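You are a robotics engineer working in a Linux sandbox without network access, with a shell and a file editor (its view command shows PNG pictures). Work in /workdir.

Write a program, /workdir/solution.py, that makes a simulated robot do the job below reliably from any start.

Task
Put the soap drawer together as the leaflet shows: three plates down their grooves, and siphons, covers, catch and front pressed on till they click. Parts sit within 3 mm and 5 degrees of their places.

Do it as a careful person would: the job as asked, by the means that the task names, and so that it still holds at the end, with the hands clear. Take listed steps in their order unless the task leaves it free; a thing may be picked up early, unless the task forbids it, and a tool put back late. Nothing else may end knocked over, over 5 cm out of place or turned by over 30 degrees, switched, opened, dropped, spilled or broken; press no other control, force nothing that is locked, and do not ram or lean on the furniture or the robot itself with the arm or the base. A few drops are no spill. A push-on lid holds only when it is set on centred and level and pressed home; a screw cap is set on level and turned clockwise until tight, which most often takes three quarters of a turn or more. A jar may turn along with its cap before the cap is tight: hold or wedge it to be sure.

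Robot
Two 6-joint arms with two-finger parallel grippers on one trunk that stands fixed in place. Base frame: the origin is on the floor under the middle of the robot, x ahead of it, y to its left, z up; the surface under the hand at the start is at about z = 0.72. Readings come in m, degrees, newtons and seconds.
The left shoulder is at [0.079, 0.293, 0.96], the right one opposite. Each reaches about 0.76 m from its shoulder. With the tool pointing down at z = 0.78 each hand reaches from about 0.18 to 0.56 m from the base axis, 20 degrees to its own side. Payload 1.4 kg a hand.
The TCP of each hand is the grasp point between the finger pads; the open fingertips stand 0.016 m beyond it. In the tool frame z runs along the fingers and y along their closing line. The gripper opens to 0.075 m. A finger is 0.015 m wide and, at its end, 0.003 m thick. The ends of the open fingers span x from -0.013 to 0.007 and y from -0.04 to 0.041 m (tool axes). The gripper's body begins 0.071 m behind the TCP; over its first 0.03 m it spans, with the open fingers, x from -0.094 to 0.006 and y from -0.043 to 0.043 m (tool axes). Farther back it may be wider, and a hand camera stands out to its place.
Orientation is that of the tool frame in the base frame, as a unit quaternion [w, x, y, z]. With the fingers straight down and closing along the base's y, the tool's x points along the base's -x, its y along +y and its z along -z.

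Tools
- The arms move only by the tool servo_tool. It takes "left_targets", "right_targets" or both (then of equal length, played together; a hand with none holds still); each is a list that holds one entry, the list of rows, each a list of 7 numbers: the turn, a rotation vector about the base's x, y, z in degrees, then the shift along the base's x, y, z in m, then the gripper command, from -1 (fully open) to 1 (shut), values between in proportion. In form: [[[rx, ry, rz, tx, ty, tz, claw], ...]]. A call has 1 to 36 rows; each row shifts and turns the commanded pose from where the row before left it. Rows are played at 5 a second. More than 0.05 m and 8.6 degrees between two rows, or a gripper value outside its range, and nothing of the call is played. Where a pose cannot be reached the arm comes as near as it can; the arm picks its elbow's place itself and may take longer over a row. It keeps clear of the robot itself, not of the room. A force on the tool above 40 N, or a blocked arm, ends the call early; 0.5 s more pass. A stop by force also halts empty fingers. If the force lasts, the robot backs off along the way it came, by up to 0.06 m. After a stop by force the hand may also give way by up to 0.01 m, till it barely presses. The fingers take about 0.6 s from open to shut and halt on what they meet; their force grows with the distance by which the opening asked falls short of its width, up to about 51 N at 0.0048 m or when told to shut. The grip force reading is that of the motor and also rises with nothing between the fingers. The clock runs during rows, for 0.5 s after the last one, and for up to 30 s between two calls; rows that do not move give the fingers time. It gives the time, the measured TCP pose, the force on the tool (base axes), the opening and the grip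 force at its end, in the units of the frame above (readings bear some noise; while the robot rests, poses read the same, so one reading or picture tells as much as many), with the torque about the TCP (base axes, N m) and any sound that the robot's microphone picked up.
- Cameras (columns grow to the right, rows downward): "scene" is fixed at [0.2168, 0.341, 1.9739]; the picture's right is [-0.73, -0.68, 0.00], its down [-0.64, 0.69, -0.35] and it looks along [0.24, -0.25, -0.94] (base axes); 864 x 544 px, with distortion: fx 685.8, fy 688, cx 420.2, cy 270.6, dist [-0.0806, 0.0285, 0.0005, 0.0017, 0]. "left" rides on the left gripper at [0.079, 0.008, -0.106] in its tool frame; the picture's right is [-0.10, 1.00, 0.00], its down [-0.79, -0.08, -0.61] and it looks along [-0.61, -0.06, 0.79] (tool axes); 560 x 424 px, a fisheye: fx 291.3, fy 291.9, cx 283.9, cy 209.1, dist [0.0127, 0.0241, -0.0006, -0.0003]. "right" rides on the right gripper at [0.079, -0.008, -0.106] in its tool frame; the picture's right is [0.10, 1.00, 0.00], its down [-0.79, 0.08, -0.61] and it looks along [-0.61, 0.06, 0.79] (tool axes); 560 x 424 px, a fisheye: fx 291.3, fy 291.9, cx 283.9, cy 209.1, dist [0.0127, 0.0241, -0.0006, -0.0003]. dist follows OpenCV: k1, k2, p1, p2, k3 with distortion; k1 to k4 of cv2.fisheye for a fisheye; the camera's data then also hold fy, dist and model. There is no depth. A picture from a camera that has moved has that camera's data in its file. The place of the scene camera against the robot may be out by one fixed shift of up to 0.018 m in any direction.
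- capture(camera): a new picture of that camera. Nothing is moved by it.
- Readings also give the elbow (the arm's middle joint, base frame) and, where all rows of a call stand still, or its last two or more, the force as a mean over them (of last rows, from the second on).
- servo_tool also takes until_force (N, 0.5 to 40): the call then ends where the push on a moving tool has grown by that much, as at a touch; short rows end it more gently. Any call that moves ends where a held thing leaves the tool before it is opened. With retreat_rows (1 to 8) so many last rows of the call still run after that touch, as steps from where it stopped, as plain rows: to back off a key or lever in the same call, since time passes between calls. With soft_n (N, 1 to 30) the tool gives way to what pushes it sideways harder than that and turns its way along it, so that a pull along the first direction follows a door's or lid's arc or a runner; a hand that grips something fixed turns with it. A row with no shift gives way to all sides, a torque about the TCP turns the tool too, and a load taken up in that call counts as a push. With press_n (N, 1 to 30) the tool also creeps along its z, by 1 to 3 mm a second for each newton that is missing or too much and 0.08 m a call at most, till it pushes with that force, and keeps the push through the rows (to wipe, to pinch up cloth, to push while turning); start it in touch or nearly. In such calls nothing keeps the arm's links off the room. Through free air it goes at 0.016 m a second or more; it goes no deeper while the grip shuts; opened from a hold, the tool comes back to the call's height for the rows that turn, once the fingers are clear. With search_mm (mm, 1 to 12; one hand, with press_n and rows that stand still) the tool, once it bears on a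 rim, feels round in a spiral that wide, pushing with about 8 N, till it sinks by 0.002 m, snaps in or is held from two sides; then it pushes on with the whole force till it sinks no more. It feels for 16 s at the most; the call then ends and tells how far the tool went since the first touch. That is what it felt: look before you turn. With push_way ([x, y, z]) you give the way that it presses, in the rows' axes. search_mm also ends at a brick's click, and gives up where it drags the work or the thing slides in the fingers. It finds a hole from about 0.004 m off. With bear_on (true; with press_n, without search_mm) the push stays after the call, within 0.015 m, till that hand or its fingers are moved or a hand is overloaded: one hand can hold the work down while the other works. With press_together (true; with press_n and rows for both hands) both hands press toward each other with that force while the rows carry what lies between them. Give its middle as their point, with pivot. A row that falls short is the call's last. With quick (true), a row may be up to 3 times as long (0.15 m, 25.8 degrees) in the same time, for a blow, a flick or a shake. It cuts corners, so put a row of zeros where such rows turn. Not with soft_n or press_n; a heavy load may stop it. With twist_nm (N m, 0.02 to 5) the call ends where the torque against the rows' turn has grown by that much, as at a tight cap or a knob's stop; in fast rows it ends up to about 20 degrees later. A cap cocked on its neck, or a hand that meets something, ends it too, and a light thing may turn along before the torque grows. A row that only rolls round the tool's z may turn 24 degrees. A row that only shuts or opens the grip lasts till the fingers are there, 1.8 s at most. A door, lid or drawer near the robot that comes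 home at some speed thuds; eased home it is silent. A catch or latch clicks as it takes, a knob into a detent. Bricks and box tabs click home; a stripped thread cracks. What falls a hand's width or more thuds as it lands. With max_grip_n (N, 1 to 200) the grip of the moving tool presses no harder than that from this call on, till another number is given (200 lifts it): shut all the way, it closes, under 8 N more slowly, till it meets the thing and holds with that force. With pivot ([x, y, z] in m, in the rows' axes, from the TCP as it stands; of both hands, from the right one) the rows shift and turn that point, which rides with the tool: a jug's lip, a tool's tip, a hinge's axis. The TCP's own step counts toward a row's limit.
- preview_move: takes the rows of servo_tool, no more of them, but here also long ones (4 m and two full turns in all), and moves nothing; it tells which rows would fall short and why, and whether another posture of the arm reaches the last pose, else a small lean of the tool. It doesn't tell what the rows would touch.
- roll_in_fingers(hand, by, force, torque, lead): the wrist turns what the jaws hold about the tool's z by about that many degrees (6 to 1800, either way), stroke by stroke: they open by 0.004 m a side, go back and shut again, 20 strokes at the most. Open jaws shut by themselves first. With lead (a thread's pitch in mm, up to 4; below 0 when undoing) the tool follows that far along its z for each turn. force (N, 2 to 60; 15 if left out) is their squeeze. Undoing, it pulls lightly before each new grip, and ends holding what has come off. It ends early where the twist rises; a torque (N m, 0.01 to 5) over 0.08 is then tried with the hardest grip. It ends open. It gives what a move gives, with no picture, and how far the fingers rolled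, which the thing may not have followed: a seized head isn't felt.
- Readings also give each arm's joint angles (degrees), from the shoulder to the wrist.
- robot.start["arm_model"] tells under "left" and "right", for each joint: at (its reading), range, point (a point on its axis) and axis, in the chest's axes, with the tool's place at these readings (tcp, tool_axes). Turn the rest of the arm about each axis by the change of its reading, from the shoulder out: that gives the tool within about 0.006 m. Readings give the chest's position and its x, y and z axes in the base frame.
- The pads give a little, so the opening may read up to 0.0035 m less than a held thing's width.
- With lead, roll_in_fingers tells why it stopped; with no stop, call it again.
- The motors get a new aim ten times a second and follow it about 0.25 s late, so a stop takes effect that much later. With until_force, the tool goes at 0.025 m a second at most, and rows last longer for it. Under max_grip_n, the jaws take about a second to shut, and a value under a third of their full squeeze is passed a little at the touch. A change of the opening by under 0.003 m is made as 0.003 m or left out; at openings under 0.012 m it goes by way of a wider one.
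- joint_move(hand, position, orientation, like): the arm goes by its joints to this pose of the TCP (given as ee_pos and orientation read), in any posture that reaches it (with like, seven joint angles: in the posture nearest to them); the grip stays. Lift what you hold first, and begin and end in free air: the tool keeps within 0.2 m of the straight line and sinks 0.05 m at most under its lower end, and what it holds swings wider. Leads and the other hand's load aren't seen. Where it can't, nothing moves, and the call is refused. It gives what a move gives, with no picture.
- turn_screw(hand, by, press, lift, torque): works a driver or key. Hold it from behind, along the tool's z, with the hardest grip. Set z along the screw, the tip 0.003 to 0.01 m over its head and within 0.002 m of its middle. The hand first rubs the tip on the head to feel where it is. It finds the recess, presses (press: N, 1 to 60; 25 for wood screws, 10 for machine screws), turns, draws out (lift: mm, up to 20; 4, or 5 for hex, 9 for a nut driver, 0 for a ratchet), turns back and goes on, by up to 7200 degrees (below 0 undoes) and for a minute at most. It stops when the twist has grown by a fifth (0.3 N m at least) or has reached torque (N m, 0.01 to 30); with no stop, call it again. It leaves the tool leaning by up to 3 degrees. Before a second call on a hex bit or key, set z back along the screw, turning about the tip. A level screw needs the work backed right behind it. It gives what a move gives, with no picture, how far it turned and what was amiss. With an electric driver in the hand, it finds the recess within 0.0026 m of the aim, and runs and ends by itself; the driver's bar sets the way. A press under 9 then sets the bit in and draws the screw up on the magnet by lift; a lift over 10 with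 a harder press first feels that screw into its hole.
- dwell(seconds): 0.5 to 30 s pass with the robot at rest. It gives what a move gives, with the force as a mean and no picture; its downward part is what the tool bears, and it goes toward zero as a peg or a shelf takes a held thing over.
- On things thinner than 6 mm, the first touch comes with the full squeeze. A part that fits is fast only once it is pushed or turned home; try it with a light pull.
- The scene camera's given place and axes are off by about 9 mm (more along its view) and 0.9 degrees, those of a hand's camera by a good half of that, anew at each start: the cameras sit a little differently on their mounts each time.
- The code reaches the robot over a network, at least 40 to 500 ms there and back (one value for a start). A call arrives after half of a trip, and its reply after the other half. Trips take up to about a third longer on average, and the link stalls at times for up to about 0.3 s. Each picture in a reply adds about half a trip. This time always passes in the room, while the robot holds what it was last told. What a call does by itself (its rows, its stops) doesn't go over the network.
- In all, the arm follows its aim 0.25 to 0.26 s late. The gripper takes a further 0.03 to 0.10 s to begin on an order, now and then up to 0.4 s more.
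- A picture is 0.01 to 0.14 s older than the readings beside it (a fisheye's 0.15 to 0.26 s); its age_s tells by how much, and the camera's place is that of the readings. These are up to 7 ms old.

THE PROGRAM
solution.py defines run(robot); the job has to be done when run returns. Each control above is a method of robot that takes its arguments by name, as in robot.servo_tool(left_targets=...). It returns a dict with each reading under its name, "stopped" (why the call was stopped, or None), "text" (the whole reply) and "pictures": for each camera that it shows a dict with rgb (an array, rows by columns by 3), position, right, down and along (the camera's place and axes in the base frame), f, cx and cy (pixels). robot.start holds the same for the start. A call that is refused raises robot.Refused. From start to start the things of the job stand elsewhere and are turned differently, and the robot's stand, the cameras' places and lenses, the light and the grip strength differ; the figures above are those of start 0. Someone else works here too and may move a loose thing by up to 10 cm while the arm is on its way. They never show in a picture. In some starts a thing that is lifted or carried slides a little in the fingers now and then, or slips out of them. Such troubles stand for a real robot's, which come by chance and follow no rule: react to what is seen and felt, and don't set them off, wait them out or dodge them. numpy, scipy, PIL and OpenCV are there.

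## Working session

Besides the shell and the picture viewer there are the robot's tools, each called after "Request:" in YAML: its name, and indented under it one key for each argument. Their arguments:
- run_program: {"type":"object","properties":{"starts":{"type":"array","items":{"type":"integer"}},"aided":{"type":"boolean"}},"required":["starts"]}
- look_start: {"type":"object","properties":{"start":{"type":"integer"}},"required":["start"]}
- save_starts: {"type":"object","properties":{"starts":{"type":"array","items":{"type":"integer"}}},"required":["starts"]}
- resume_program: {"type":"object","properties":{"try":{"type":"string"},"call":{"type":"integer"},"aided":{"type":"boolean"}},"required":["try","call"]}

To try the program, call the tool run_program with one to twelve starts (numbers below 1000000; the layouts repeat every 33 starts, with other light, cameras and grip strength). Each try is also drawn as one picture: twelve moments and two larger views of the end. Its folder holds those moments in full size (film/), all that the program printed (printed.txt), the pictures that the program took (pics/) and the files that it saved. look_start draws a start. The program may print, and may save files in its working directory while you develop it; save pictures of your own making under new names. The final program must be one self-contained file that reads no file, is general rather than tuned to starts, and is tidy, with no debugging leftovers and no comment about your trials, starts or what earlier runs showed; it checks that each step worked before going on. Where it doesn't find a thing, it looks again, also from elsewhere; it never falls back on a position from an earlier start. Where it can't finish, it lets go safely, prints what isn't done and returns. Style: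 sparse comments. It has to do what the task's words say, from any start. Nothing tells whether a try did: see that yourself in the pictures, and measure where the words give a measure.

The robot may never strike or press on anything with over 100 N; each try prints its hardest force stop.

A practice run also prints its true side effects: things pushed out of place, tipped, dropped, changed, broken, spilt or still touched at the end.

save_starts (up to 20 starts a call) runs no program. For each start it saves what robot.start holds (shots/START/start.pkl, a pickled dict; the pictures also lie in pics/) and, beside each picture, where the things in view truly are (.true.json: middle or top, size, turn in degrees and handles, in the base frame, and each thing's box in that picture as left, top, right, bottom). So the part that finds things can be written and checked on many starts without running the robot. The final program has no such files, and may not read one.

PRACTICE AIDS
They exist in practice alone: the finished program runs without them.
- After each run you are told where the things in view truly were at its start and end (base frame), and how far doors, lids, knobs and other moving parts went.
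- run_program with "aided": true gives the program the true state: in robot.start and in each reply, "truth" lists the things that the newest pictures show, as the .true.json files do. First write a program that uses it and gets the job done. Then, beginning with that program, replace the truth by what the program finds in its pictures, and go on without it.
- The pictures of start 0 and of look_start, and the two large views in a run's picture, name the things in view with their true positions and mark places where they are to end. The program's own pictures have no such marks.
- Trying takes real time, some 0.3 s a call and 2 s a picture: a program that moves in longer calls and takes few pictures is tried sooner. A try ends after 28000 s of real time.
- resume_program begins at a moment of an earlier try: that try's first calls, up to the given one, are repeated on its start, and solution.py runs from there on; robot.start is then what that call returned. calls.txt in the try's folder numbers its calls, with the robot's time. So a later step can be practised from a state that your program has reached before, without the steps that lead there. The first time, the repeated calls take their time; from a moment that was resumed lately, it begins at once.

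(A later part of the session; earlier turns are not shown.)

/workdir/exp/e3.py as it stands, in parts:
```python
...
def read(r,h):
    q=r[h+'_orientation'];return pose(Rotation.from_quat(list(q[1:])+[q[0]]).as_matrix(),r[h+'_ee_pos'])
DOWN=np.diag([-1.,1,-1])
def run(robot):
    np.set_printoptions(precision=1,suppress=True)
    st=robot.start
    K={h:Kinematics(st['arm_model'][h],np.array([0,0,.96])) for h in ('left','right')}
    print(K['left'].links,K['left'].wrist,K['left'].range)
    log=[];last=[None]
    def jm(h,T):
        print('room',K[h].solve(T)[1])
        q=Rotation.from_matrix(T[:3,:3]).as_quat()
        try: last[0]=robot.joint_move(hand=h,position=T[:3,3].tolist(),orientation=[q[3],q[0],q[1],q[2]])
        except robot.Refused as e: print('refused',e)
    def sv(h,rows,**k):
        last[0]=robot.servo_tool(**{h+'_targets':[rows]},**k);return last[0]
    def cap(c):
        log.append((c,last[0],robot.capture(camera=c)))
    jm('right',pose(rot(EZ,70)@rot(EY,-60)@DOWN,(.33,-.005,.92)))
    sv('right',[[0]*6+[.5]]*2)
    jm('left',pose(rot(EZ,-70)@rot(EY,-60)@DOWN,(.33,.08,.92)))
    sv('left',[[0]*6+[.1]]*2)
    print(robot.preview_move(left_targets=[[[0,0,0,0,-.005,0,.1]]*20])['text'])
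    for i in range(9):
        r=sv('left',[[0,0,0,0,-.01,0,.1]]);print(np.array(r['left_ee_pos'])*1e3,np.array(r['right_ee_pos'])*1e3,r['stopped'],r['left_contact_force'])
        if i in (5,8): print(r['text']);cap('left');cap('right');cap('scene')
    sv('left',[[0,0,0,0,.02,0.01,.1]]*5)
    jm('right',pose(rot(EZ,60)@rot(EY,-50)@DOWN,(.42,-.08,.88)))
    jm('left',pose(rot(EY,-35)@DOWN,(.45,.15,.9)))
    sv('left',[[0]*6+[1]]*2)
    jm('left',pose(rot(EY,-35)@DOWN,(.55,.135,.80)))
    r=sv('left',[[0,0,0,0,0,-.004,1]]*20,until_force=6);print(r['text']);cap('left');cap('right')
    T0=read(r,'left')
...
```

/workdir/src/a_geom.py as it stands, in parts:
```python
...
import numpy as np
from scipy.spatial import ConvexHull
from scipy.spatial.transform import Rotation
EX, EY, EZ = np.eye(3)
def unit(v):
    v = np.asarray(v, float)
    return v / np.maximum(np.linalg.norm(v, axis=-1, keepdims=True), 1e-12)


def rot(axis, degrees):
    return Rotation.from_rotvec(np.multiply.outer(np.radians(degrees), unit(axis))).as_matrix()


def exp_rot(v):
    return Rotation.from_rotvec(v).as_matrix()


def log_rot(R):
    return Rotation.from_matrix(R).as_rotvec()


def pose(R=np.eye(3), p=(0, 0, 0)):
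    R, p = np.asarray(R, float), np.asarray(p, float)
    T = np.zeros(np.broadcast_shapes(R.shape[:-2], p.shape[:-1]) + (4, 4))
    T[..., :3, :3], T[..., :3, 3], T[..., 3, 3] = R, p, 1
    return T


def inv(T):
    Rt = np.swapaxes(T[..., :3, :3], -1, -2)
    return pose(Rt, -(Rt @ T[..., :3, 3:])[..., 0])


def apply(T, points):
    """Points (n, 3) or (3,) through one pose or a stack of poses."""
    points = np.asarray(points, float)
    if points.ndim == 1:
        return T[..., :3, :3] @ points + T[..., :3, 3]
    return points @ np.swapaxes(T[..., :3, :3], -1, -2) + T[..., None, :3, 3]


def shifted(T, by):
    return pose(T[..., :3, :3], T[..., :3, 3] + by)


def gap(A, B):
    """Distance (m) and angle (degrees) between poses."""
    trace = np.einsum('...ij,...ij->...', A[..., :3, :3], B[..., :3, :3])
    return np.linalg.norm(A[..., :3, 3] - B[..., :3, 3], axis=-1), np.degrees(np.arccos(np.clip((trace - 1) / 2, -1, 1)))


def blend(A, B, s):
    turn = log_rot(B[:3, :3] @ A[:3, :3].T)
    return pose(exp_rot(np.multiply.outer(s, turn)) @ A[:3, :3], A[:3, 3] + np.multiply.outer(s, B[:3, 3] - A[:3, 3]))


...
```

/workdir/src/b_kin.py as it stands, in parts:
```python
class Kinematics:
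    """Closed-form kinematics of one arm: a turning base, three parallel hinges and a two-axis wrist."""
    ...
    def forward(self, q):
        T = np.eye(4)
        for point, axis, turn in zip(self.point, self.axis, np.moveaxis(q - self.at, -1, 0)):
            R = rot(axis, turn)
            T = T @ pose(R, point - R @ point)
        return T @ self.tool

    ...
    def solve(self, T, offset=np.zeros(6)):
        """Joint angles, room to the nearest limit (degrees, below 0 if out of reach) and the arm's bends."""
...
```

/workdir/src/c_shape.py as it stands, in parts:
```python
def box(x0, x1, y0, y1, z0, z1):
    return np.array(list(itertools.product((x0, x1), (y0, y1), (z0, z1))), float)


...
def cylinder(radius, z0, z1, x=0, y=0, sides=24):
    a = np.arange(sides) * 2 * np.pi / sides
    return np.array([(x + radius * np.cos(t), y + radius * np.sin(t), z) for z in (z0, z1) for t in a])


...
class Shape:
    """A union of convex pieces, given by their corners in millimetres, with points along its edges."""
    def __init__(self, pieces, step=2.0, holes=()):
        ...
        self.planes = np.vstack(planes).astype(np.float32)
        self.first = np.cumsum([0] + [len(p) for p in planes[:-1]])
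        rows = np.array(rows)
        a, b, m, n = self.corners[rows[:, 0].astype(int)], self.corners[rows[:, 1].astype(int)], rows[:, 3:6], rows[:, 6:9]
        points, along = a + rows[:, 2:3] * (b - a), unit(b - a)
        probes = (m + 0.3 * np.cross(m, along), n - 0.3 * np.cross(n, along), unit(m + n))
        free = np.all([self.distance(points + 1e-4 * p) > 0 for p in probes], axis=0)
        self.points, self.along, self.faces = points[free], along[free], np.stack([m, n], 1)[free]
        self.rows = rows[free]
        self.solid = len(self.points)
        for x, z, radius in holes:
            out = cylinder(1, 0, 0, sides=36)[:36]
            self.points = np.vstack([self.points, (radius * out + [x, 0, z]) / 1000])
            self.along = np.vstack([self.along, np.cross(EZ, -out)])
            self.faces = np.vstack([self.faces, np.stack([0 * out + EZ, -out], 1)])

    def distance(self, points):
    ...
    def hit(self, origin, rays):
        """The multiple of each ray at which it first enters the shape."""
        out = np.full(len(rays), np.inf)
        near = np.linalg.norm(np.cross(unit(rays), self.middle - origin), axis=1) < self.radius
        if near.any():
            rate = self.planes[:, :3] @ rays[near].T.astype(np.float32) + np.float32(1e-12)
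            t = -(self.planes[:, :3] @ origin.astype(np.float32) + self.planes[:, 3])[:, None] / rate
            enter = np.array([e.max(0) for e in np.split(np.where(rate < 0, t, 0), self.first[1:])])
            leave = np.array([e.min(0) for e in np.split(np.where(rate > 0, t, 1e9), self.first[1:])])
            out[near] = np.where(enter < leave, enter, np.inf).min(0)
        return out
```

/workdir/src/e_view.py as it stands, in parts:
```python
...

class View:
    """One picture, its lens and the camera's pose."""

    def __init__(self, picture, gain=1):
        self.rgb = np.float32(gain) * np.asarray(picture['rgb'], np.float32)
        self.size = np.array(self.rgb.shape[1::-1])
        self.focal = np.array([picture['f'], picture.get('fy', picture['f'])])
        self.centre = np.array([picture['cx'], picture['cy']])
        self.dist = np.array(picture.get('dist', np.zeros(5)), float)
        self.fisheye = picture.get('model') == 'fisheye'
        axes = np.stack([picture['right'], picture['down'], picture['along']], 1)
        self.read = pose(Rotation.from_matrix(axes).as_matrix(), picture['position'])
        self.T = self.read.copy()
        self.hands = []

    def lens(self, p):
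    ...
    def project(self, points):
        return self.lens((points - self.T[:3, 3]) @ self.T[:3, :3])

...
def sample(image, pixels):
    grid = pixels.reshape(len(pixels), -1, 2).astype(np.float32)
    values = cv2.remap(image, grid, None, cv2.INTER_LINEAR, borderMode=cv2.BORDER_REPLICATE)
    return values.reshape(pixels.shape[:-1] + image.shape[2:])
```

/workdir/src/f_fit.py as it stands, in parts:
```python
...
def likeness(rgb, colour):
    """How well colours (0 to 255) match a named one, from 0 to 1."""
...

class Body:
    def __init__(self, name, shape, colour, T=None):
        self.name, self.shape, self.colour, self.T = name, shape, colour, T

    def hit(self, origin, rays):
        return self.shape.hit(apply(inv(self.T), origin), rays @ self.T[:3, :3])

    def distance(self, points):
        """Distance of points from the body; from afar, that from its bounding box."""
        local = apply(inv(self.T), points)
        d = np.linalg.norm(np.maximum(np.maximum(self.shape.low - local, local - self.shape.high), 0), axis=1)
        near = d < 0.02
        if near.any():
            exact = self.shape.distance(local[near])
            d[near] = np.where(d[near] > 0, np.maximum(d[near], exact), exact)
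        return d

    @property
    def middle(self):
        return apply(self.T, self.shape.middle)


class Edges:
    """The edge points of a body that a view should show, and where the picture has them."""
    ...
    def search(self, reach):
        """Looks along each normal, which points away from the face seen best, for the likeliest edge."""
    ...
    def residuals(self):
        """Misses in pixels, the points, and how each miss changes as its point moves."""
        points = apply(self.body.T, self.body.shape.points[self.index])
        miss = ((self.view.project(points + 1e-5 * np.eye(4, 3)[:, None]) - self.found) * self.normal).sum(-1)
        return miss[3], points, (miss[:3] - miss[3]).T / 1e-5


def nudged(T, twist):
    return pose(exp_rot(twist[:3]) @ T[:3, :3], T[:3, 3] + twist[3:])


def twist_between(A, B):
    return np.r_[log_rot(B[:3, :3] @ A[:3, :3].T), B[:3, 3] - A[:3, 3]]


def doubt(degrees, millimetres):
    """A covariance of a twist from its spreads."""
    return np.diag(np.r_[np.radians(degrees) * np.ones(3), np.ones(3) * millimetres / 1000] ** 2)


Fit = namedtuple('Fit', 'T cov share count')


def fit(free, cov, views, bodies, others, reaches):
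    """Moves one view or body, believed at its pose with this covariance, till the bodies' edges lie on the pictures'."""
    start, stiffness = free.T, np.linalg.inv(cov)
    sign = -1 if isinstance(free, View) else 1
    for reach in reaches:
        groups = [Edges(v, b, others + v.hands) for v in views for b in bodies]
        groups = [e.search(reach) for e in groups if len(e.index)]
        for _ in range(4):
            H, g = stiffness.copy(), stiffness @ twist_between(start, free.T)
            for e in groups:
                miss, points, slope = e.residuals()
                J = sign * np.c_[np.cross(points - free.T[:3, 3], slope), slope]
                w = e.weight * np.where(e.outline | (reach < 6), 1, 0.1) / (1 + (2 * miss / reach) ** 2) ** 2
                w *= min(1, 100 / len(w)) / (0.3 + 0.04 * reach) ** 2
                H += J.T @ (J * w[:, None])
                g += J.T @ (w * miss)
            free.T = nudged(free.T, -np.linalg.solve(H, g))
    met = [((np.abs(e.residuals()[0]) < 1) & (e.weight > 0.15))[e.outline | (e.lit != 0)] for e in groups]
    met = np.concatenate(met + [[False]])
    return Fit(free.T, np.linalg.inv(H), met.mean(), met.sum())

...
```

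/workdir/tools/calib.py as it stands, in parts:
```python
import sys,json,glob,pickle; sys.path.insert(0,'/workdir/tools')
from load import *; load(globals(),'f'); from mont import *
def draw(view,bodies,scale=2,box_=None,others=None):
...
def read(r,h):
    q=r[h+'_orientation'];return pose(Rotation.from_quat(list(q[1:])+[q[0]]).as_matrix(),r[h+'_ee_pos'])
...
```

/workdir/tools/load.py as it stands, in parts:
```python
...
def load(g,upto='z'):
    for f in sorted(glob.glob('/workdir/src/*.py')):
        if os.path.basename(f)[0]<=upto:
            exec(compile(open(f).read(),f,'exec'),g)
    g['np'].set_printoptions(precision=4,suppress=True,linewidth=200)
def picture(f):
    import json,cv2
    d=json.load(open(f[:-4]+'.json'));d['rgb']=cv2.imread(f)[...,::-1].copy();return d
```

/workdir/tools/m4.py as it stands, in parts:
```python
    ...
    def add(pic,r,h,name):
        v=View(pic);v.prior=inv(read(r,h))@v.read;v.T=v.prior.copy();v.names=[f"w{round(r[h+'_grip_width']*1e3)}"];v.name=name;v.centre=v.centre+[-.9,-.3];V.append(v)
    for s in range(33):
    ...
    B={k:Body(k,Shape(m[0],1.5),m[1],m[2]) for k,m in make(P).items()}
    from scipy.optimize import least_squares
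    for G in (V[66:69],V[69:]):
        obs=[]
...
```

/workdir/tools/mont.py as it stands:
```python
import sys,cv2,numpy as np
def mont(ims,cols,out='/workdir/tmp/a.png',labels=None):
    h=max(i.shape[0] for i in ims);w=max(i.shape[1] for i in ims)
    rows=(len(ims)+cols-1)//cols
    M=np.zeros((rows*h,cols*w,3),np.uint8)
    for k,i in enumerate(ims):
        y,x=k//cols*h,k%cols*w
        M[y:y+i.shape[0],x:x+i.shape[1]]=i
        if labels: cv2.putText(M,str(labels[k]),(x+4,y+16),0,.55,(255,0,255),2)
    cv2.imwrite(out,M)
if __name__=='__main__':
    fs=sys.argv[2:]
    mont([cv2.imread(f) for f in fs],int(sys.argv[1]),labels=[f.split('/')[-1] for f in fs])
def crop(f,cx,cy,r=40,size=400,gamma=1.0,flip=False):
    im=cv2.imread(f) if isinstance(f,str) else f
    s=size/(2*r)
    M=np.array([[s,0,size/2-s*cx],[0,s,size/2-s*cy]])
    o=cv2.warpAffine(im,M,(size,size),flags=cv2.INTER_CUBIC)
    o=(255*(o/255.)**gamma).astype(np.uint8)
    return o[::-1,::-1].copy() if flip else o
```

```bash
cd /workdir && cp -r src src_old && python3 - <<'E'
import re
p='src/a_geom.py';s=open(p).read()
s+='''

def nudged(T, twist):
    return pose(exp_rot(twist[:3]) @ T[:3, :3], T[:3, 3] + twist[3:])


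def twist_between(A, B):
    return np.r_[log_rot(B[:3, :3] @ A[:3, :3].T), B[:3, 3] - A[:3, 3]]


def doubt(degrees, millimetres):
    """The covariance of a twist, from its spreads."""
    return np.diag(np.r_[np.radians(degrees) * np.ones(3), np.ones(3) * millimetres / 1000] ** 2)


class Frame:
    """A pose with its covariance, both against the frame that it rides on, if any."""

    def __init__(self, local=None, parent=None):
        self.local, self.parent, self.cov = local, parent, doubt(0.1, 0.1)

    @property
    def T(self):
        return self.local if self.parent is None else self.parent.T @ self.local

    @T.setter
    def T(self, T):
        self.local = T if self.parent is None else inv(self.parent.T) @ T

    def attach(self, parent):
        T, self.parent = self.T, parent
        self.T = T

    def chain(self):
        return [self] + (self.parent.chain() if self.parent else [])
'''
open(p,'w').write(s)
p='src/e_view.py';s=open(p).read()
s=s.replace('class View:','class View(Frame):')
s=s.replace('''        self.read = pose(Rotation.from_matrix(axes).as_matrix(), picture['position'])
        self.T = self.read.copy()
        self.hands = []
''','''        super().__init__(pose(Rotation.from_matrix(axes).as_matrix(), picture['position']))
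        self.robot = []
''')
s=s.replace('''        return self.lens((points - self.T[:3, 3]) @ self.T[:3, :3])''','''        T = self.T
        return self.lens((points - T[:3, 3]) @ T[:3, :3])''')
open(p,'w').write(s)
p='src/f_fit.py';s=open(p).read()
s=s.replace('''class Body:
    def __init__(self, name, shape, colour, T=None):
        self.name, self.shape, self.colour, self.T = name, shape, colour, T

    def hit(self, origin, rays):
        return self.shape.hit(apply(inv(self.T), origin), rays @ self.T[:3, :3])
''','''class Body(Frame):
    def __init__(self, name, shape, colour, local=None, parent=None):
        super().__init__(local, parent)
        self.name, self.shape, self.colour = name, shape, colour

    def frozen(self):
        return Body(self.name, self.shape, self.colour, self.T)

    def hit(self, origin, rays):
        T = self.T
        return self.shape.hit((origin - T[:3, 3]) @ T[:3, :3], rays @ T[:3, :3])
''')
s=s[:s.index('def nudged')]+'''Match = namedtuple('Match', 'share count')


def fit(frees, views, bodies, reaches, others=()):
    """Moves the free frames, each within its covariance, till the bodies' edges lie on those in the pictures."""
    starts = [f.local for f in frees]
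    stiffness = block_diag(*[np.linalg.inv(f.cov) for f in frees])
    for reach in reaches:
        groups = [Edges(v, b, [*bodies, *others, *v.robot]) for v in views for b in bodies]
        groups = [e.search(reach) for e in groups if len(e.index)]
        for _ in range(3):
            H, g = stiffness.copy(), stiffness @ np.concatenate([twist_between(s, f.local) for s, f in zip(starts, frees)])
            for e in groups:
                miss, points, slope = e.residuals()
                J = np.zeros((len(miss), len(g)))
                for k, f in enumerate(frees):
                    sign = (f in e.body.chain()) - (f in e.view.chain())
                    if sign:
                        axes = sign * (f.parent.T[:3, :3] if f.parent else np.eye(3))
                        J[:, 6 * k:6 * k + 6] = np.c_[np.cross(points - f.T[:3, 3], slope) @ axes, slope @ axes]
                w = e.weight * np.where(e.outline | (reach < 6), 1, 0.1) / (1 + (2 * miss / reach) ** 2) ** 2
                w *= min(1, 100 / len(w)) / (0.3 + 0.08 * reach) ** 2
                H += J.T @ (J * w[:, None])
                g += J.T @ (w * miss)
            for f, step in zip(frees, np.linalg.solve(H, -g).reshape(-1, 6)):
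                f.local = nudged(f.local, step)
    cov = np.linalg.inv(H)
    for k, f in enumerate(frees):
        f.cov = cov[6 * k:6 * k + 6, 6 * k:6 * k + 6]
    return groups


def match(groups, view=None, body=None):
    """How many of the edge points that should show plainly were met, in one view or of one body."""
    met = [((np.abs(e.residuals()[0]) < 1.2) & (e.weight > 0.12))[e.outline | (e.lit != 0)]
           for e in groups if view in (None, e.view) and body in (None, e.body)]
    met = np.concatenate(met + [[False]])
    return Match(met.mean(), met.sum())


def best_turn(view, bodies):
    """The pose of a view, turned by up to some degrees, in which the bodies' outlines best enclose their colours."""
    grid = itertools.product(np.arange(-11, 11.1), np.arange(-11, 11.1), np.arange(-8, 8.1, 2))
    turns = exp_rot(np.radians(list(grid)))
    score = -1e-3 * np.linalg.norm(turns - np.eye(3), axis=(1, 2))
    for body in bodies:
        e = Edges(view, body, bodies + view.robot, 150)
        if len(e.index) and e.outline.any():
            pixels, normal = view.project(apply(body.T, body.shape.points[e.index[e.outline]])), e.normal[e.outline]
            like = cv2.GaussianBlur(likeness(view.rgb, body.colour), (0, 0), 2)
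            for side in (-1, 1):
                rays = view.rays(pixels + 3 * side * normal) @ view.T[:3, :3]
                score -= side * sample(like, view.lens(rays @ turns)).sum(1)
    return view.T @ pose(turns[score.argmax()])
'''
open(p,'w').write(s)
p='src/a_geom.py';s=open(p).read()
s=s.replace('from scipy.spatial import','from scipy.linalg import block_diag\nfrom scipy.spatial import',1)
open(p,'w').write(s)
E
sed -i "s#/workdir/src/\*.py#/workdir/'+g.get('SRC','src')+'/*.py#" tools/load.py && sed -i "s/from load import \*; load(globals(),'f')/SRC='src_old'\nfrom load import *; load(globals(),'f')/" tools/calib.py && cat tools/load.py && python3 tools/mont.py 3 runs/004_start6/pics/0{03,05,07,09}_left.png runs/005_start3/pics/01[2-9]_[lr]*.png; ls runs/004_start6/pics/*png | head -24; ls runs/005_start3/pics/*png
```

```text
import os
os.environ["OMP_NUM_THREADS"]=os.environ["OPENBLAS_NUM_THREADS"]="1"
import glob,os
def load(g,upto='z'):
    for f in sorted(glob.glob('/workdir/'+g.get('SRC','src')+'/*.py')):
        if os.path.basename(f)[0]<=upto:
            exec(compile(open(f).read(),f,'exec'),g)
    g['np'].set_printoptions(precision=4,suppress=True,linewidth=200)
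def picture(f):
    import json,cv2
    d=json.load(open(f[:-4]+'.json'));d['rgb']=cv2.imread(f)[...,::-1].copy();return d
runs/004_start6/pics/000_left.png
runs/004_start6/pics/000_right.png
runs/004_start6/pics/000_scene.png
runs/004_start6/pics/003_left.png
runs/004_start6/pics/005_left.png
runs/004_start6/pics/008_left.png
runs/004_start6/pics/010_left.png
runs/004_start6/pics/015_right.png
runs/004_start6/pics/017_right.png
runs/004_start6/pics/019_right.png
runs/004_start6/pics/021_right.png
runs/004_start6/pics/026_right.png
runs/004_start6/pics/027_left.png
runs/004_start6/pics/028_scene.png
runs/004_start6/pics/030_right.png
runs/004_start6/pics/031_left.png
runs/004_start6/pics/032_scene.png
runs/004_start6/pics/034_right.png
runs/004_start6/pics/035_left.png
runs/004_start6/pics/036_scene.png
runs/004_start6/pics/038_right.png
runs/004_start6/pics/039_left.png
runs/004_start6/pics/040_scene.png
runs/004_start6/pics/042_right.png
runs/005_start3/pics/000_left.png
runs/005_start3/pics/000_right.png
runs/005_start3/pics/000_scene.png
runs/005_start3/pics/013_left.png
runs/005_start3/pics/014_right.png
runs/005_start3/pics/016_scene.png
runs/005_start3/pics/020_left.png
runs/005_start3/pics/021_right.png
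runs/005_start3/pics/022_scene.png
runs/005_start3/pics/030_left.png
runs/005_start3/pics/031_right.png
runs/005_start3/pics/034_left.png
runs/005_start3/pics/035_right.png
runs/005_start3/pics/037_left.png
runs/005_start3/pics/038_right.png
runs/005_start3/pics/040_left.png
runs/005_start3/pics/042_right.png
runs/005_start3/pics/044_left.png
runs/005_start3/pics/054_left.png
runs/005_start3/pics/055_scene.png
runs/005_start3/pics/064_left.png[ WARN:0@0.027] global loadsave.cpp:275 findDecoder imread_('runs/004_start6/pics/007_left.png'): can't open/read file: check file path/integrity
[ WARN:0@0.027] global loadsave.cpp:275 findDecoder imread_('runs/004_start6/pics/009_left.png'): can't open/read file: check file path/integrity
Traceback (most recent call last):
  File "/workdir/tools/mont.py", line 13, in <module>
    mont([cv2.imread(f) for f in fs],int(sys.argv[1]),labels=[f.split('/')[-1] for f in fs])
    ~~~~^^^^^^^^^^^^^^^^^^^^^^^^^^^^^^^^^^^^^^^^^^^^^^^^^^^^^^^^^^^^^^^^^^^^^^^^^^^^^^^^^^^^
  File "/workdir/tools/mont.py", line 3, in mont
    h=max(i.shape[0] for i in ims);w=max(i.shape[1] for i in ims)
  File "/workdir/tools/mont.py", line 3, in <genexpr>
    h=max(i.shape[0] for i in ims);w=max(i.shape[1] for i in ims)
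          ^^^^^^^
AttributeError: 'NoneType' object has no attribute 'shape'
```

```bash
cd /workdir && python3 tools/mont.py 3 runs/004_start6/pics/{003_left,008_left,010_left,026_right,034_right}.png runs/005_start3/pics/{013_left,014_right,040_left,042_right}.png
```

```text
(no output)
```

View /workdir/tmp/a.png

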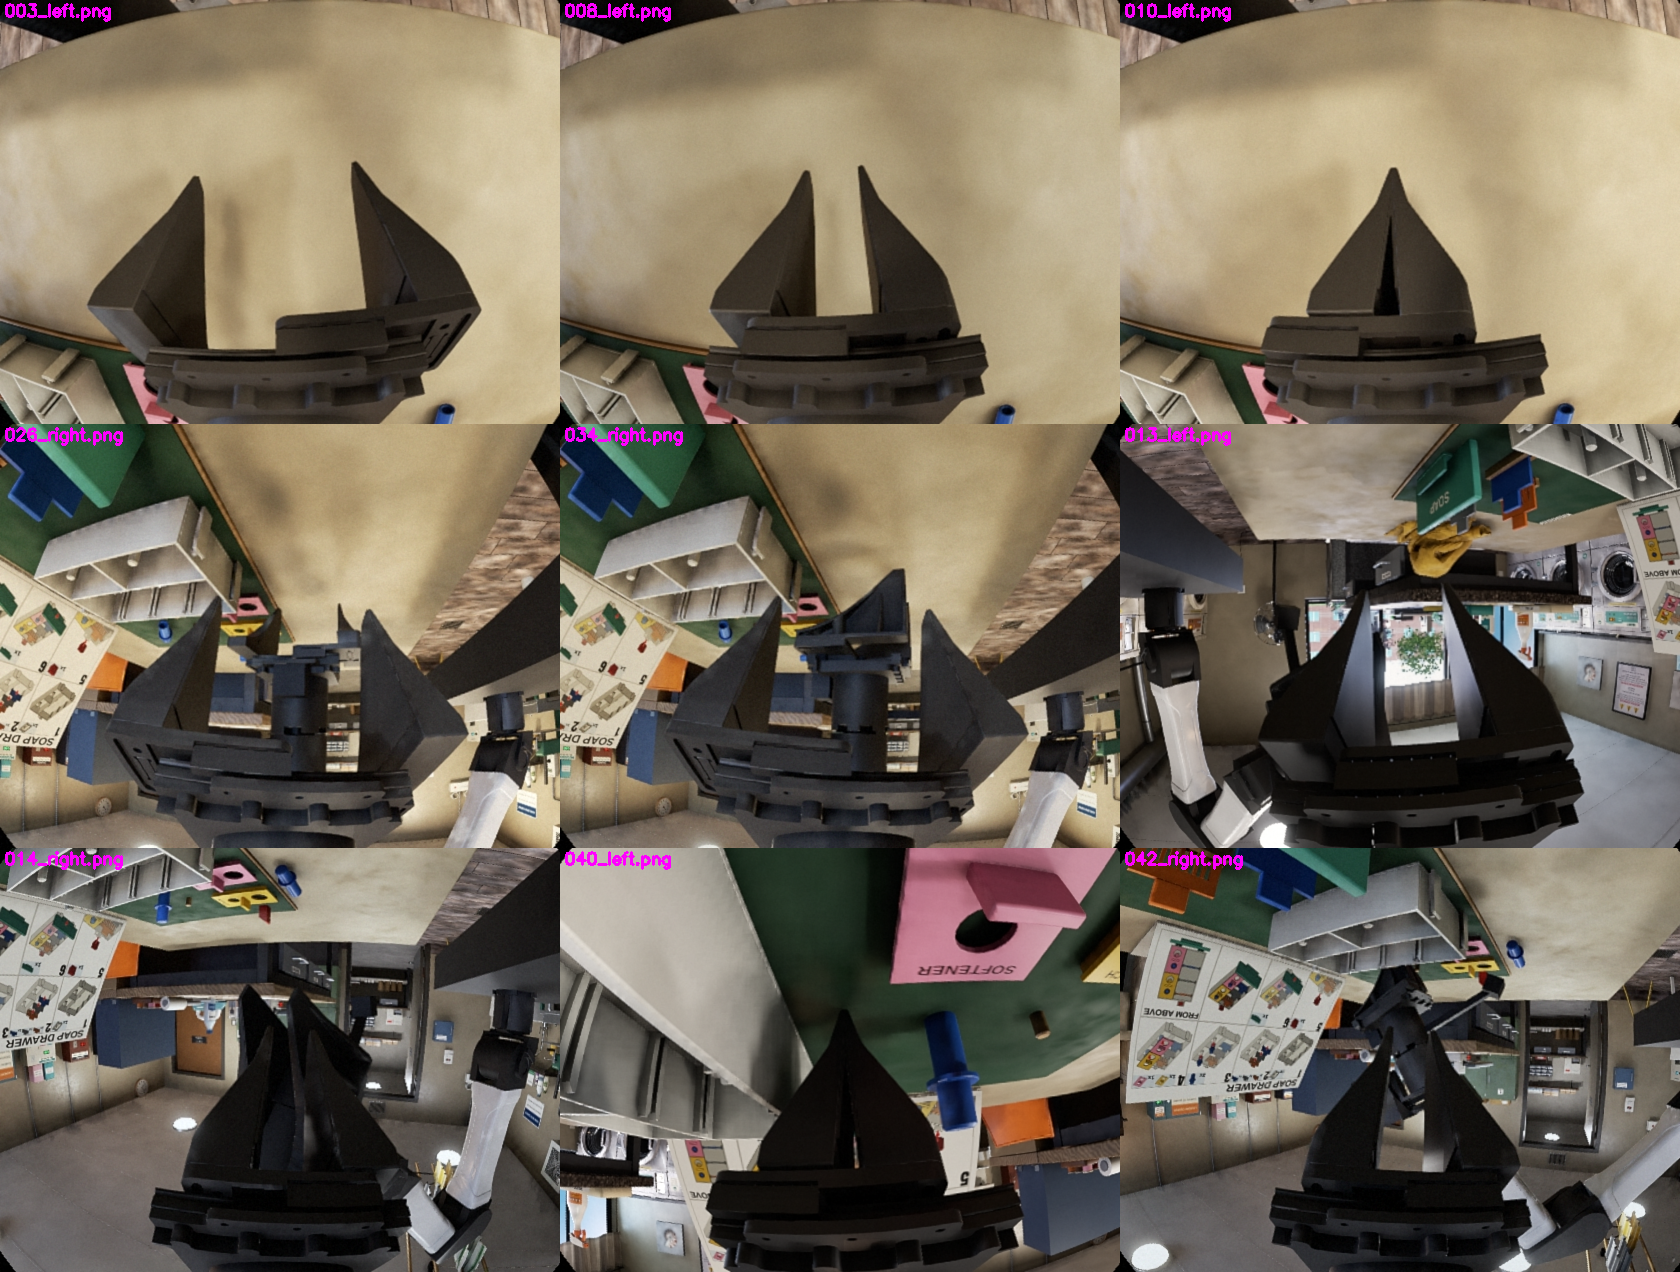

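```bash
cd /workdir && python3 - <<'E'
p='src/c_shape.py';s=open(p).read()
s=s.replace("        self.rows = rows[free]\n","")
s=s.replace('''        for x, z, radius in holes:
            out = cylinder(1, 0, 0, sides=36)[:36]
            self.points = np.vstack([self.points, (radius * out + [x, 0, z]) / 1000])
''','''        out = cylinder(1, 0, 0, sides=36)[:36]
        self.holes = [(radius * out + [x, 0, z]) / 1000 for x, z, radius in holes]
        for hole in self.holes:
            self.points = np.vstack([self.points, hole])
''')
s=s.replace('''        near = np.linalg.norm(np.cross(unit(rays), self.middle - origin), axis=1) < self.radius
''','''        way = self.middle - origin
        ahead = rays @ way
        near = np.maximum(ahead, 0) ** 2 > (way @ way - self.radius ** 2) * (rays * rays).sum(1)
''')
open(p,'w').write(s)
p='src/d_parts.py';s=open(p).read()
s+='''RACKS, PEGS = ((-72, -150), (-72, -262), (-15, -205)), ((-10, 140), (-10, 202))
SLAB = Shape([box(-160, 160, -330, 330, -8, 0)], 100)
SURROUNDINGS = Shape([box(185, 400, -300, 300, 0, 280), box(-130, 200, -650, -385, 0, 100)], 100)
'''
open(p,'w').write(s)
E
cat > src/g_arm.py <<'E'
def finger(side):
    sections = [box(back, 6.8, side * inner, side * outer, z, z) for z, back, inner, outer in (
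        (16, -4, 0, 3), (-2, -23, 0, 6), (-16, -40, 1, 10), (-30, -58, 2, 16), (-44, -92, 3, 22), (-62, -94, 3, 25))]
    return Shape([np.vstack(pair) for pair in zip(sections, sections[1:])], 3)


def thinned(points):
    """Fewer points, the sparser the farther they are from the fingertips."""
    kept = []
    for p in points[np.argsort(-points[:, 2], kind='stable')]:
        if not kept or np.linalg.norm(np.array(kept) - p, axis=1).min() > min(0.002 + 0.2 * (0.016 - p[2]), 0.018):
            kept.append(p)
    return np.array(kept)


FINGERS = finger(1), finger(-1)
PALM = Shape([box(-94, 7, -45, 45, -88, -58), cylinder(31, -230, -85, -44, sides=8), box(-98, -70, -18, 18, -115, -85),
              np.vstack([box(-15, -15, -8, 8, -125, -110), box(85, 85, -8, 8, -135, -120)])], 6)
CAMERA = Shape([box(-15, 15, -15, 15, -30, -2)], 15)
LIMB = Shape([cylinder(42, -30, 290, sides=8)], 100)
FINGER_POINTS = thinned(np.vstack([FINGERS[0].corners, FINGERS[0].points]))
PALM_POINTS = thinned(np.vstack([PALM.corners, PALM.points]))
DOWN = np.diag([-1.0, 1, -1])
TIP = np.array([0, 0, 0.016])
WIDE = 0.075


class Trouble(Exception):
    """A step didn't work; the job looks again and goes on from what it finds."""


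class Arm(Frame):
    """One arm, as its tool's true frame: a Kalman filter learns from pictures how that differs from the readings."""

    # Joint offsets (degrees), the twist of the base, sag of the three hinges (degrees a metre), a passing twist of the tool.
    SPREAD = np.r_[1.5, 2, 2.5, 4, 3, 4, [0.01] * 3, [0.02] * 3, [2.5] * 3, [0.007] * 3, [0.0018] * 3]

    def __init__(self, link, name):
        super().__init__()
        self.link, self.name = link, name
        self.side = 1 if name == 'left' else -1
        self.kin = Kinematics(link.state['arm_model'][name], np.array(link.state['chest position']))
        self.camera = inv(self.read) @ View(link.state['pictures'][name]).T
        self.gain = np.ones(3)
        self.error, self.error_cov = np.zeros(21), np.diag(self.SPREAD ** 2)
        self.seen_at = self.kin.solve(self.read)[0]
        self.order, self.opening = self.read, WIDE
        self.touched = False
        self.local = self.read

    @property
    def read(self):
        w, x, y, z = self.link.state[self.name + '_orientation']
        return pose(Rotation.from_quat([x, y, z, w]).as_matrix(), self.link.state[self.name + '_ee_pos'])

    @property
    def width(self):
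        return self.link.state[self.name + '_grip_width']

    @property
    def force(self):
        return np.array(self.link.state[self.name + '_contact_force'])

    @property
    def other(self):
        return next(arm for arm in self.link.arms if arm is not self)

    def _fade(self, q):
        return np.r_[np.ones(15), np.full(6, np.exp(-np.linalg.norm(q - self.seen_at) / 60))]

    def _model(self, read, errors):
        q, _, bends = self.kin.solve(read)
        out = np.linalg.norm((np.vstack([self.kin.point[0], bends]) - self.kin.point[0])[:, :2], axis=1)
        offsets = errors[:, :6].copy()
        offsets[:, 1:4] += errors[:, 12:15] * (out[3] - out[:3] - [0.4, 0.25, 0]) * [3, 3, 8]
        T = pose(exp_rot(errors[:, 6:9]), errors[:, 9:12]) @ self.kin.forward(q + offsets) @ inv(self.kin.forward(q)) @ read
        return pose(exp_rot(errors[:, 15:18]) @ T[:, :3, :3], T[:, :3, 3] + errors[:, 18:])

    def true(self, read):
        return self._model(read, (self.error * self._fade(self.kin.solve(read)[0]))[None])[0]

    def aim(self, T):
        """The reading at which the tool truly is at T."""
        read = T
        for _ in range(5):
            read = read @ inv(self.true(read)) @ T
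        return read

    def solve(self, T):
        return self.kin.solve(inv(pose(exp_rot(self.error[6:9]), self.error[9:12])) @ T, self.error[:6])

    def expect(self):
        """Sets the tool's pose and covariance as they are before a picture is matched."""
        q = self.kin.solve(self.read)[0]
        fade = self._fade(q)
        self.error = self.error * fade
        self.error_cov = self.error_cov * np.outer(fade, fade) + np.diag(self.SPREAD ** 2 * (1 - fade ** 2))
        self.error_cov[15:, 15:] += doubt(0.2, 1.2) + self.touched * doubt(1, 3)
        self.seen_at, self.touched = q, False
        tools = self._model(self.read, self.error + np.eye(22, 21) * self.SPREAD * 0.01)
        self.slope = np.array([twist_between(tools[-1], T) for T in tools[:-1]]).T / (self.SPREAD * 0.01)
        self.local, self.cov = tools[-1], self.slope @ self.error_cov @ self.slope.T

    def learn(self):
        before = self.slope @ self.error_cov @ self.slope.T
        gain = self.error_cov @ self.slope.T @ np.linalg.inv(before)
        for _ in range(3):
            self.error = self.error + gain @ twist_between(self.true(self.read), self.local)
        self.error_cov = self.error_cov - gain @ (before - self.cov) @ gain.T

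    def hand(self, frame, width):
        fingers = [Body('finger', f, None, pose(p=EY * s * width / 2), frame) for f, s in zip(FINGERS, (1, -1))]
        return fingers + [Body('palm', PALM, None, np.eye(4), frame), Body('camera', CAMERA, None, self.camera, frame)]

    def limbs(self, T):
        joints = [self.kin.point[1], *self.solve(T)[2][:2]]
        return [Body('limb', LIMB, None, pose(facing(b - a), a)) for a, b in zip(joints, joints[1:])]

    def bodies(self):
        return self.hand(self, self.width) + self.limbs(self.T)

    def points(self, width):
        """Points on the hand in the tool's frame, for one opening or several, and the room that each should be given."""
        one = FINGER_POINTS + np.multiply.outer(width, EY / 2)[..., None, :]
        rest = np.vstack([PALM_POINTS, apply(self.camera, CAMERA.points), apply(self.camera, CAMERA.corners)])
        room = 0.0012 + 0.05 * np.linalg.norm(np.vstack([FINGER_POINTS, FINGER_POINTS, rest]) - TIP, axis=1)
        return np.concatenate([one, one * [1, -1, 1], np.broadcast_to(rest, one.shape[:-2] + rest.shape)], -2), room

    def forearm(self, T):
        bends = self.solve(T)[2]
        s = np.linspace(0, 1, 6)[:, None]
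        return np.concatenate([bends[..., :1, :] * (1 - s) + bends[..., 1:2, :] * s, bends[..., 2:, :]], -2)

    def play(self, orders, **options):
        """Leads the commanded pose through these poses, one a row."""
        orders = np.concatenate([self.order[None], orders])
        turns = np.degrees(log_rot(orders[1:, :3, :3] @ np.swapaxes(orders[:-1, :3, :3], 1, 2)))
        rows = np.c_[turns, np.diff(orders[:, :3, 3], axis=0), np.full(len(turns), 1 - 2 * self.opening / WIDE)]
        self.order = orders[-1]
        for some in np.array_split(rows, (len(rows) + 35) // 36):
            reply = self.link.call('servo_tool', **{self.name + '_targets': [some.tolist()]}, **options)
            if reply['stopped']:
                self.order = self.read
                break
        return reply['stopped']

    def steer(self, order, step=0.01, **options):
        distance, angle = gap(self.order, order)
        rows = int(max(distance / step, angle / 4)) + 1
        return self.play(blend(self.order, order, np.arange(1, rows + 1) / rows), **options)

    def line(self, T, step=0.01, **options):
        return self.steer(self.aim(T), step, **options)

    def nudge(self, T, share=1.0, step=0.004):
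        """Moves the command by what the tool lacks of T, which also takes up sag and friction."""
        return self.steer(nudged(self.order, share * twist_between(self.read, self.aim(T))), step)

    def route(self, waypoints):
        """Commanded poses, a row apart, as the joints turn evenly from waypoint to waypoint."""
        stops = [self.kin.solve(read)[0] for read in [self.order] + [self.aim(T) for T in waypoints]]
        stops = np.clip(stops, *self.kin.range.T)
        q = np.vstack([np.linspace(a, b, 40) for a, b in zip(stops, stops[1:])])
        dense = self.kin.forward(q)
        distance, angle = gap(dense[1:], dense[:-1])
        effort = np.r_[0, np.cumsum(np.maximum(distance / 0.025, angle / 5) + 1e-6)]
        s = np.linspace(0, 1, int(effort[-1]) + 3)[1:]
        return self.kin.forward(np.stack([np.interp(s * s * (3 - 2 * s) * effort[-1], effort, column) for column in q.T], 1))

    def set_opening(self, opening):
        self.opening = min(opening, WIDE)
        self.play(np.array([self.order] * 2))

    def view(self):
        view = View(self.link.picture(self.name), self.gain)
        view.local, view.parent = self.camera, self
        view.robot = self.bodies() + self.other.bodies()
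        return view

    def calibrate(self):
        """Finds the camera's true place on the hand from the fingertips, seen against the bare table."""
        tips, seen = [], []
        for opening in (0.025, WIDE):
            self.set_opening(opening)
            self.link.call('dwell', seconds=0.5)
            view = self.view()
            view.parent = None
            pair = np.array([TIP + [0.0065, s * (self.width / 2 + 0.0017), 0] for s in (-1, 1)])
            left, top = (view.project(pair).min(0) - 40).astype(int)
            right, bottom = (view.project(pair).max(0) + 40).astype(int)
            grey = view.rgb[top:bottom, left:right].mean(2)
            labels = cv2.connectedComponents(np.uint8(grey < 0.6 * np.median(grey)))[1]
            blobs = [np.argwhere(labels == k)[:, ::-1] for k in set(labels[-1]) - {0}]
            blobs = [b for b in blobs if len(b) > 30]
            if len(blobs) != 2:
                return False
            seen += sorted((left + b[b[:, 1] <= b[0, 1] + 1, 0].mean(), top + b[0, 1] - 0.3) for b in blobs)
            tips += list(pair)
        best = least_squares(lambda shift: (view.project(np.array(tips) - shift / 1000) - seen).ravel(), np.zeros(3))
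        if np.abs(best.fun).max() > 1.5:
            return False
        self.camera = shifted(self.camera, best.x / 1000)
        return True


class Link:
    """The robot, and the readings that it gave last."""

    def __init__(self, robot):
        self.robot, self.state = robot, dict(robot.start)
        self.clicks = 0
        self.arms = [Arm(self, 'left'), Arm(self, 'right')]

    def call(self, tool, **arguments):
        try:
            reply = getattr(self.robot, tool)(**arguments)
        except self.robot.Refused as refusal:
            raise Trouble(f'{tool} was refused: {refusal}') from None
        self.state.update(reply)
        self.clicks += 'click' in reply['text']
        for arm in self.arms:
            arm.local = arm.true(arm.read)
        return reply

    def picture(self, camera):
        return self.call('capture', camera=camera)['pictures'][camera]
E
python3 - <<'E'
p='/workdir/src/a_geom.py';s=open(p).read()
s=s.replace('from scipy.spatial import','from scipy.optimize import least_squares\nfrom scipy.spatial import',1)
s=s.replace('''def pose(R=''','''def facing(z):
    """Axes whose third points this way."""
    z = unit(z)
    x = unit(np.cross(np.eye(3)[np.abs(z).argmin()], z))
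    return np.stack([x, np.cross(z, x), z], 1)


def pose(R=''')
open(p,'w').write(s)
E
cat > tools/dev.py <<'E'
import sys,json,glob,pickle,time; sys.path.insert(0,'/workdir/tools')
from load import *; load(globals()); from mont import *
exec(open('/workdir/tools/overlay.py').read())
E
cat > tools/overlay.py <<'E'
def overlay(view,bodies,scale=2,hands=False):
    im=cv2.resize((255*np.clip(view.rgb[...,::-1]/255,0,1)**.7).astype(np.uint8),None,fx=scale,fy=scale,interpolation=cv2.INTER_CUBIC)
    for b in list(bodies)+(view.robot if hands else []):
        e=Edges(view,b,list(bodies)+view.robot,most=3000)
        if not len(e.index): continue
        if b.colour: e.search(2);r,p,_=e.residuals();W=e.weight
        else: p=apply(b.T,b.shape.points[e.index]);r=W=np.zeros(len(p))
        for uv,w,m in zip(view.project(p),W,r):
            cv2.circle(im,tuple(((uv+.5)*scale*16-8).astype(int)),8,(0,255,255) if not b.colour else (0,255,0) if w>.12 and abs(m)<1.2 else (255,0,255),-1,cv2.LINE_AA,4)
    return im
E
cat > tmp/t7.py <<'E'
import sys; sys.path.insert(0,'/workdir/tools')
from dev import *
st=pickle.load(open('shots/3/start.pkl','rb'))
print(st['arm_model']['left'])
class R: start=st
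L=Link(R);print(L.arms[0].kin.wrist,len(FINGER_POINTS),len(PALM_POINTS))
im=cv2.imread('runs/005_start3/pics/042_right.png')
mont([crop(im,310,170,90,700,.45),crop('runs/004_start6/pics/034_right.png',300,230,110,700,.45)],2)
E
python3 tmp/t7.py
```

```text
{'at': [-34.97, 4.57, 0.0, 96.17, 79.01, 90.38, -34.92], 'range': [[-148.0, 173.0], [-88.0, 118.0], [0.0, 0.0], [2.0, 175.0], [-88.0, 88.0], [2.0, 178.0], [-118.0, 118.0]], 'point': [[0.06, 0.3, -0.0409], [0.0764, 0.3114, 0.0], [0.0764, 0.3114, 0.0], [0.0936, 0.3235, 0.2632], [0.3001, 0.4679, 0.2764], [0.3327, 0.4907, 0.2026], [0.3003, 0.4683, 0.1671]], 'axis': [[0.0, 0.0, -1.0], [-0.5731, 0.8195, 0.0], [0.0, 0.0, 0.0], [-0.5731, 0.8195, 0.0], [-0.5731, 0.8195, 0.0], [0.8195, 0.5731, 0.0043], [0.0003, -0.0078, 1.0]], 'slides': [False, False, False, False, False, False, False], 'tcp': [0.2563, 0.4693, 0.0362], 'tool_axes': [[-1.0, -0.0009, 0.0003], [-0.0009, 1.0, 0.0078], [-0.0003, 0.0078, -1.0]]}
[-0.0439 -0.     -0.1662] 62 112
```

View /workdir/tmp/a.png

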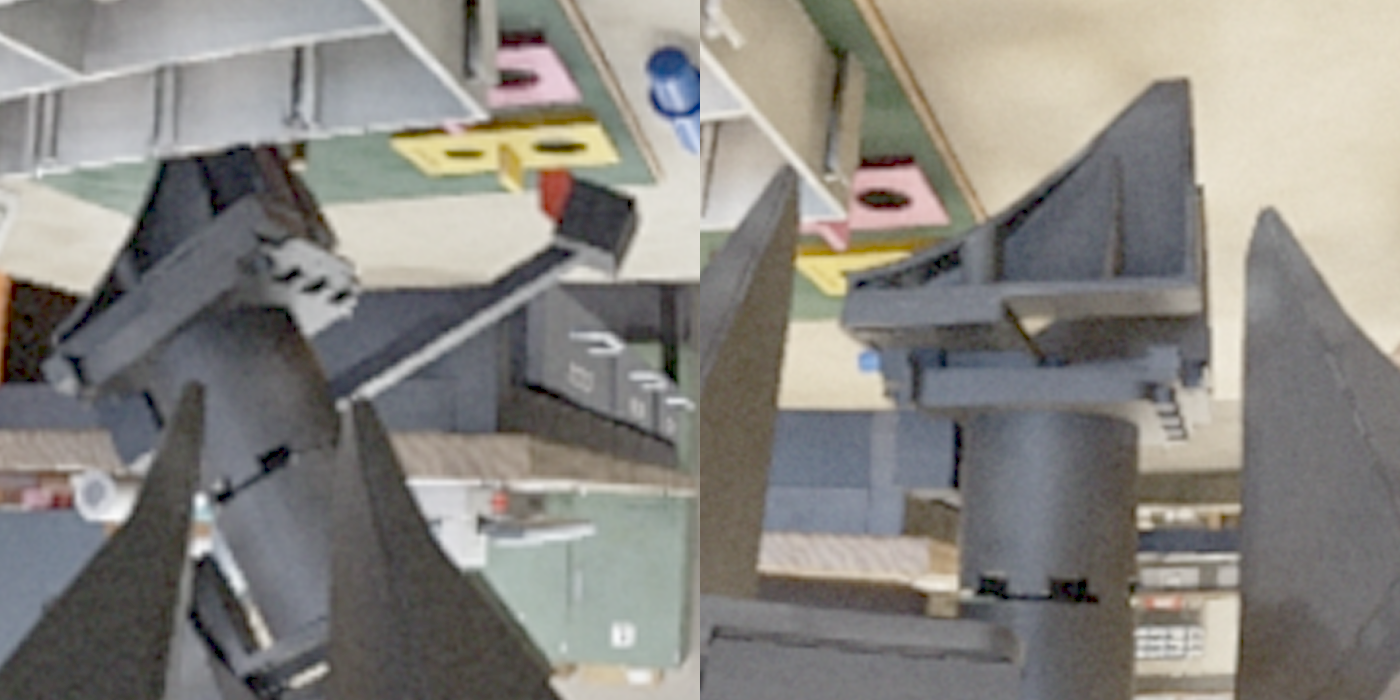

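```bash
cd /workdir && cat > tmp/t8.py <<'E'
import sys; sys.path.insert(0,'/workdir/tools')
from dev import *
st=pickle.load(open('shots/3/start.pkl','rb'))
K=Kinematics(st['arm_model']['left'],np.array([0,0,.96]))
T=pose(rot(EY,-35)@DOWN,(.548,.127,.754));q=K.solve(T)[0]
J=np.array([twist_between(T,K.forward(q+d*.01)) for d in np.eye(6)]).T/np.radians(.01)
D=[([-1.4,-9.3,-1.],[0.2,0.1,0.2],[-4.5,-0.1,6.4],[0.03,0.02,0.0]),([-1.8,-9.,-2.4],[0.1,0.3,0.],[-8.6,3.4,14.0],[-0.06,0.12,0.01]),([-1.7,-8.3,-3.8],[0.3,0.3,0.1],[-9.6,1.8,22.8],[0.03,0.32,0.1]),([-1.9,-8.3,-5.6],[0.8,0.5,0.1],[-14.7,3.9,30.5],[0.02,0.33,0.05]),([-3.5,-7.8,-9.8],[1.2,1.,0.],[-15.1,2.4,32.9],[0.02,0.32,0.03])]
for i,(p,r,F,M) in enumerate(D):
    dx=np.r_[np.radians(r),(np.array(p)-D[0][0]+[0,0,5*i])/1e3]
    print(np.degrees(np.linalg.solve(J,dx)).round(2),(J.T@np.r_[M,F]).round(2))
E
python3 tmp/t8.py
```

```text
[ 0.03 -0.39 -0.73  1.3   0.23  0.08] [-2.21 -5.34 -3.35 -2.7  -3.15 -3.05]
[-0.04 -0.6  -0.49  1.4  -0.05 -0.04] [ -6.94 -11.72  -7.32  -5.93  -6.47  -6.86]
[-0.06 -1.24 -0.76  2.36  0.14 -0.09] [-10.94 -20.68 -14.45 -11.35 -11.42 -11.64]
[ 0.03 -2.08 -1.78  4.55  0.5  -0.27] [-14.7  -27.04 -18.32 -14.51 -14.92 -15.44]
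[ 0.06 -2.66 -2.46  6.37  0.59 -0.47] [-15.21 -29.61 -20.44 -16.13 -16.47 -16.72]
```

```bash
cd /workdir && sed -i 's/twist_between(T,K.forward/twist_between(K.forward(q),K.forward/' tmp/t8.py && python3 tmp/t8.py
```

```text
[ 0.08  0.1  -0.28  0.37  0.27  0.15] [ 0.83 -2.3  -0.3   0.34 -0.11 -0.01]
[-0.02 -0.43 -0.33  1.07 -0.03 -0.01] [-0.18 -4.97 -0.57  0.82  0.28 -0.11]
[-0.03 -0.89 -0.44  1.71  0.18 -0.03] [ 0.68 -9.06 -2.83  0.28  0.2  -0.01]
[ 0.11 -1.16 -0.93  2.83  0.58 -0.13] [  0.59 -11.74  -3.02   0.78   0.38  -0.14]
[ 0.18 -1.28 -1.19  3.8   0.72 -0.25] [  1.41 -12.98  -3.81   0.5    0.16  -0.09]
```

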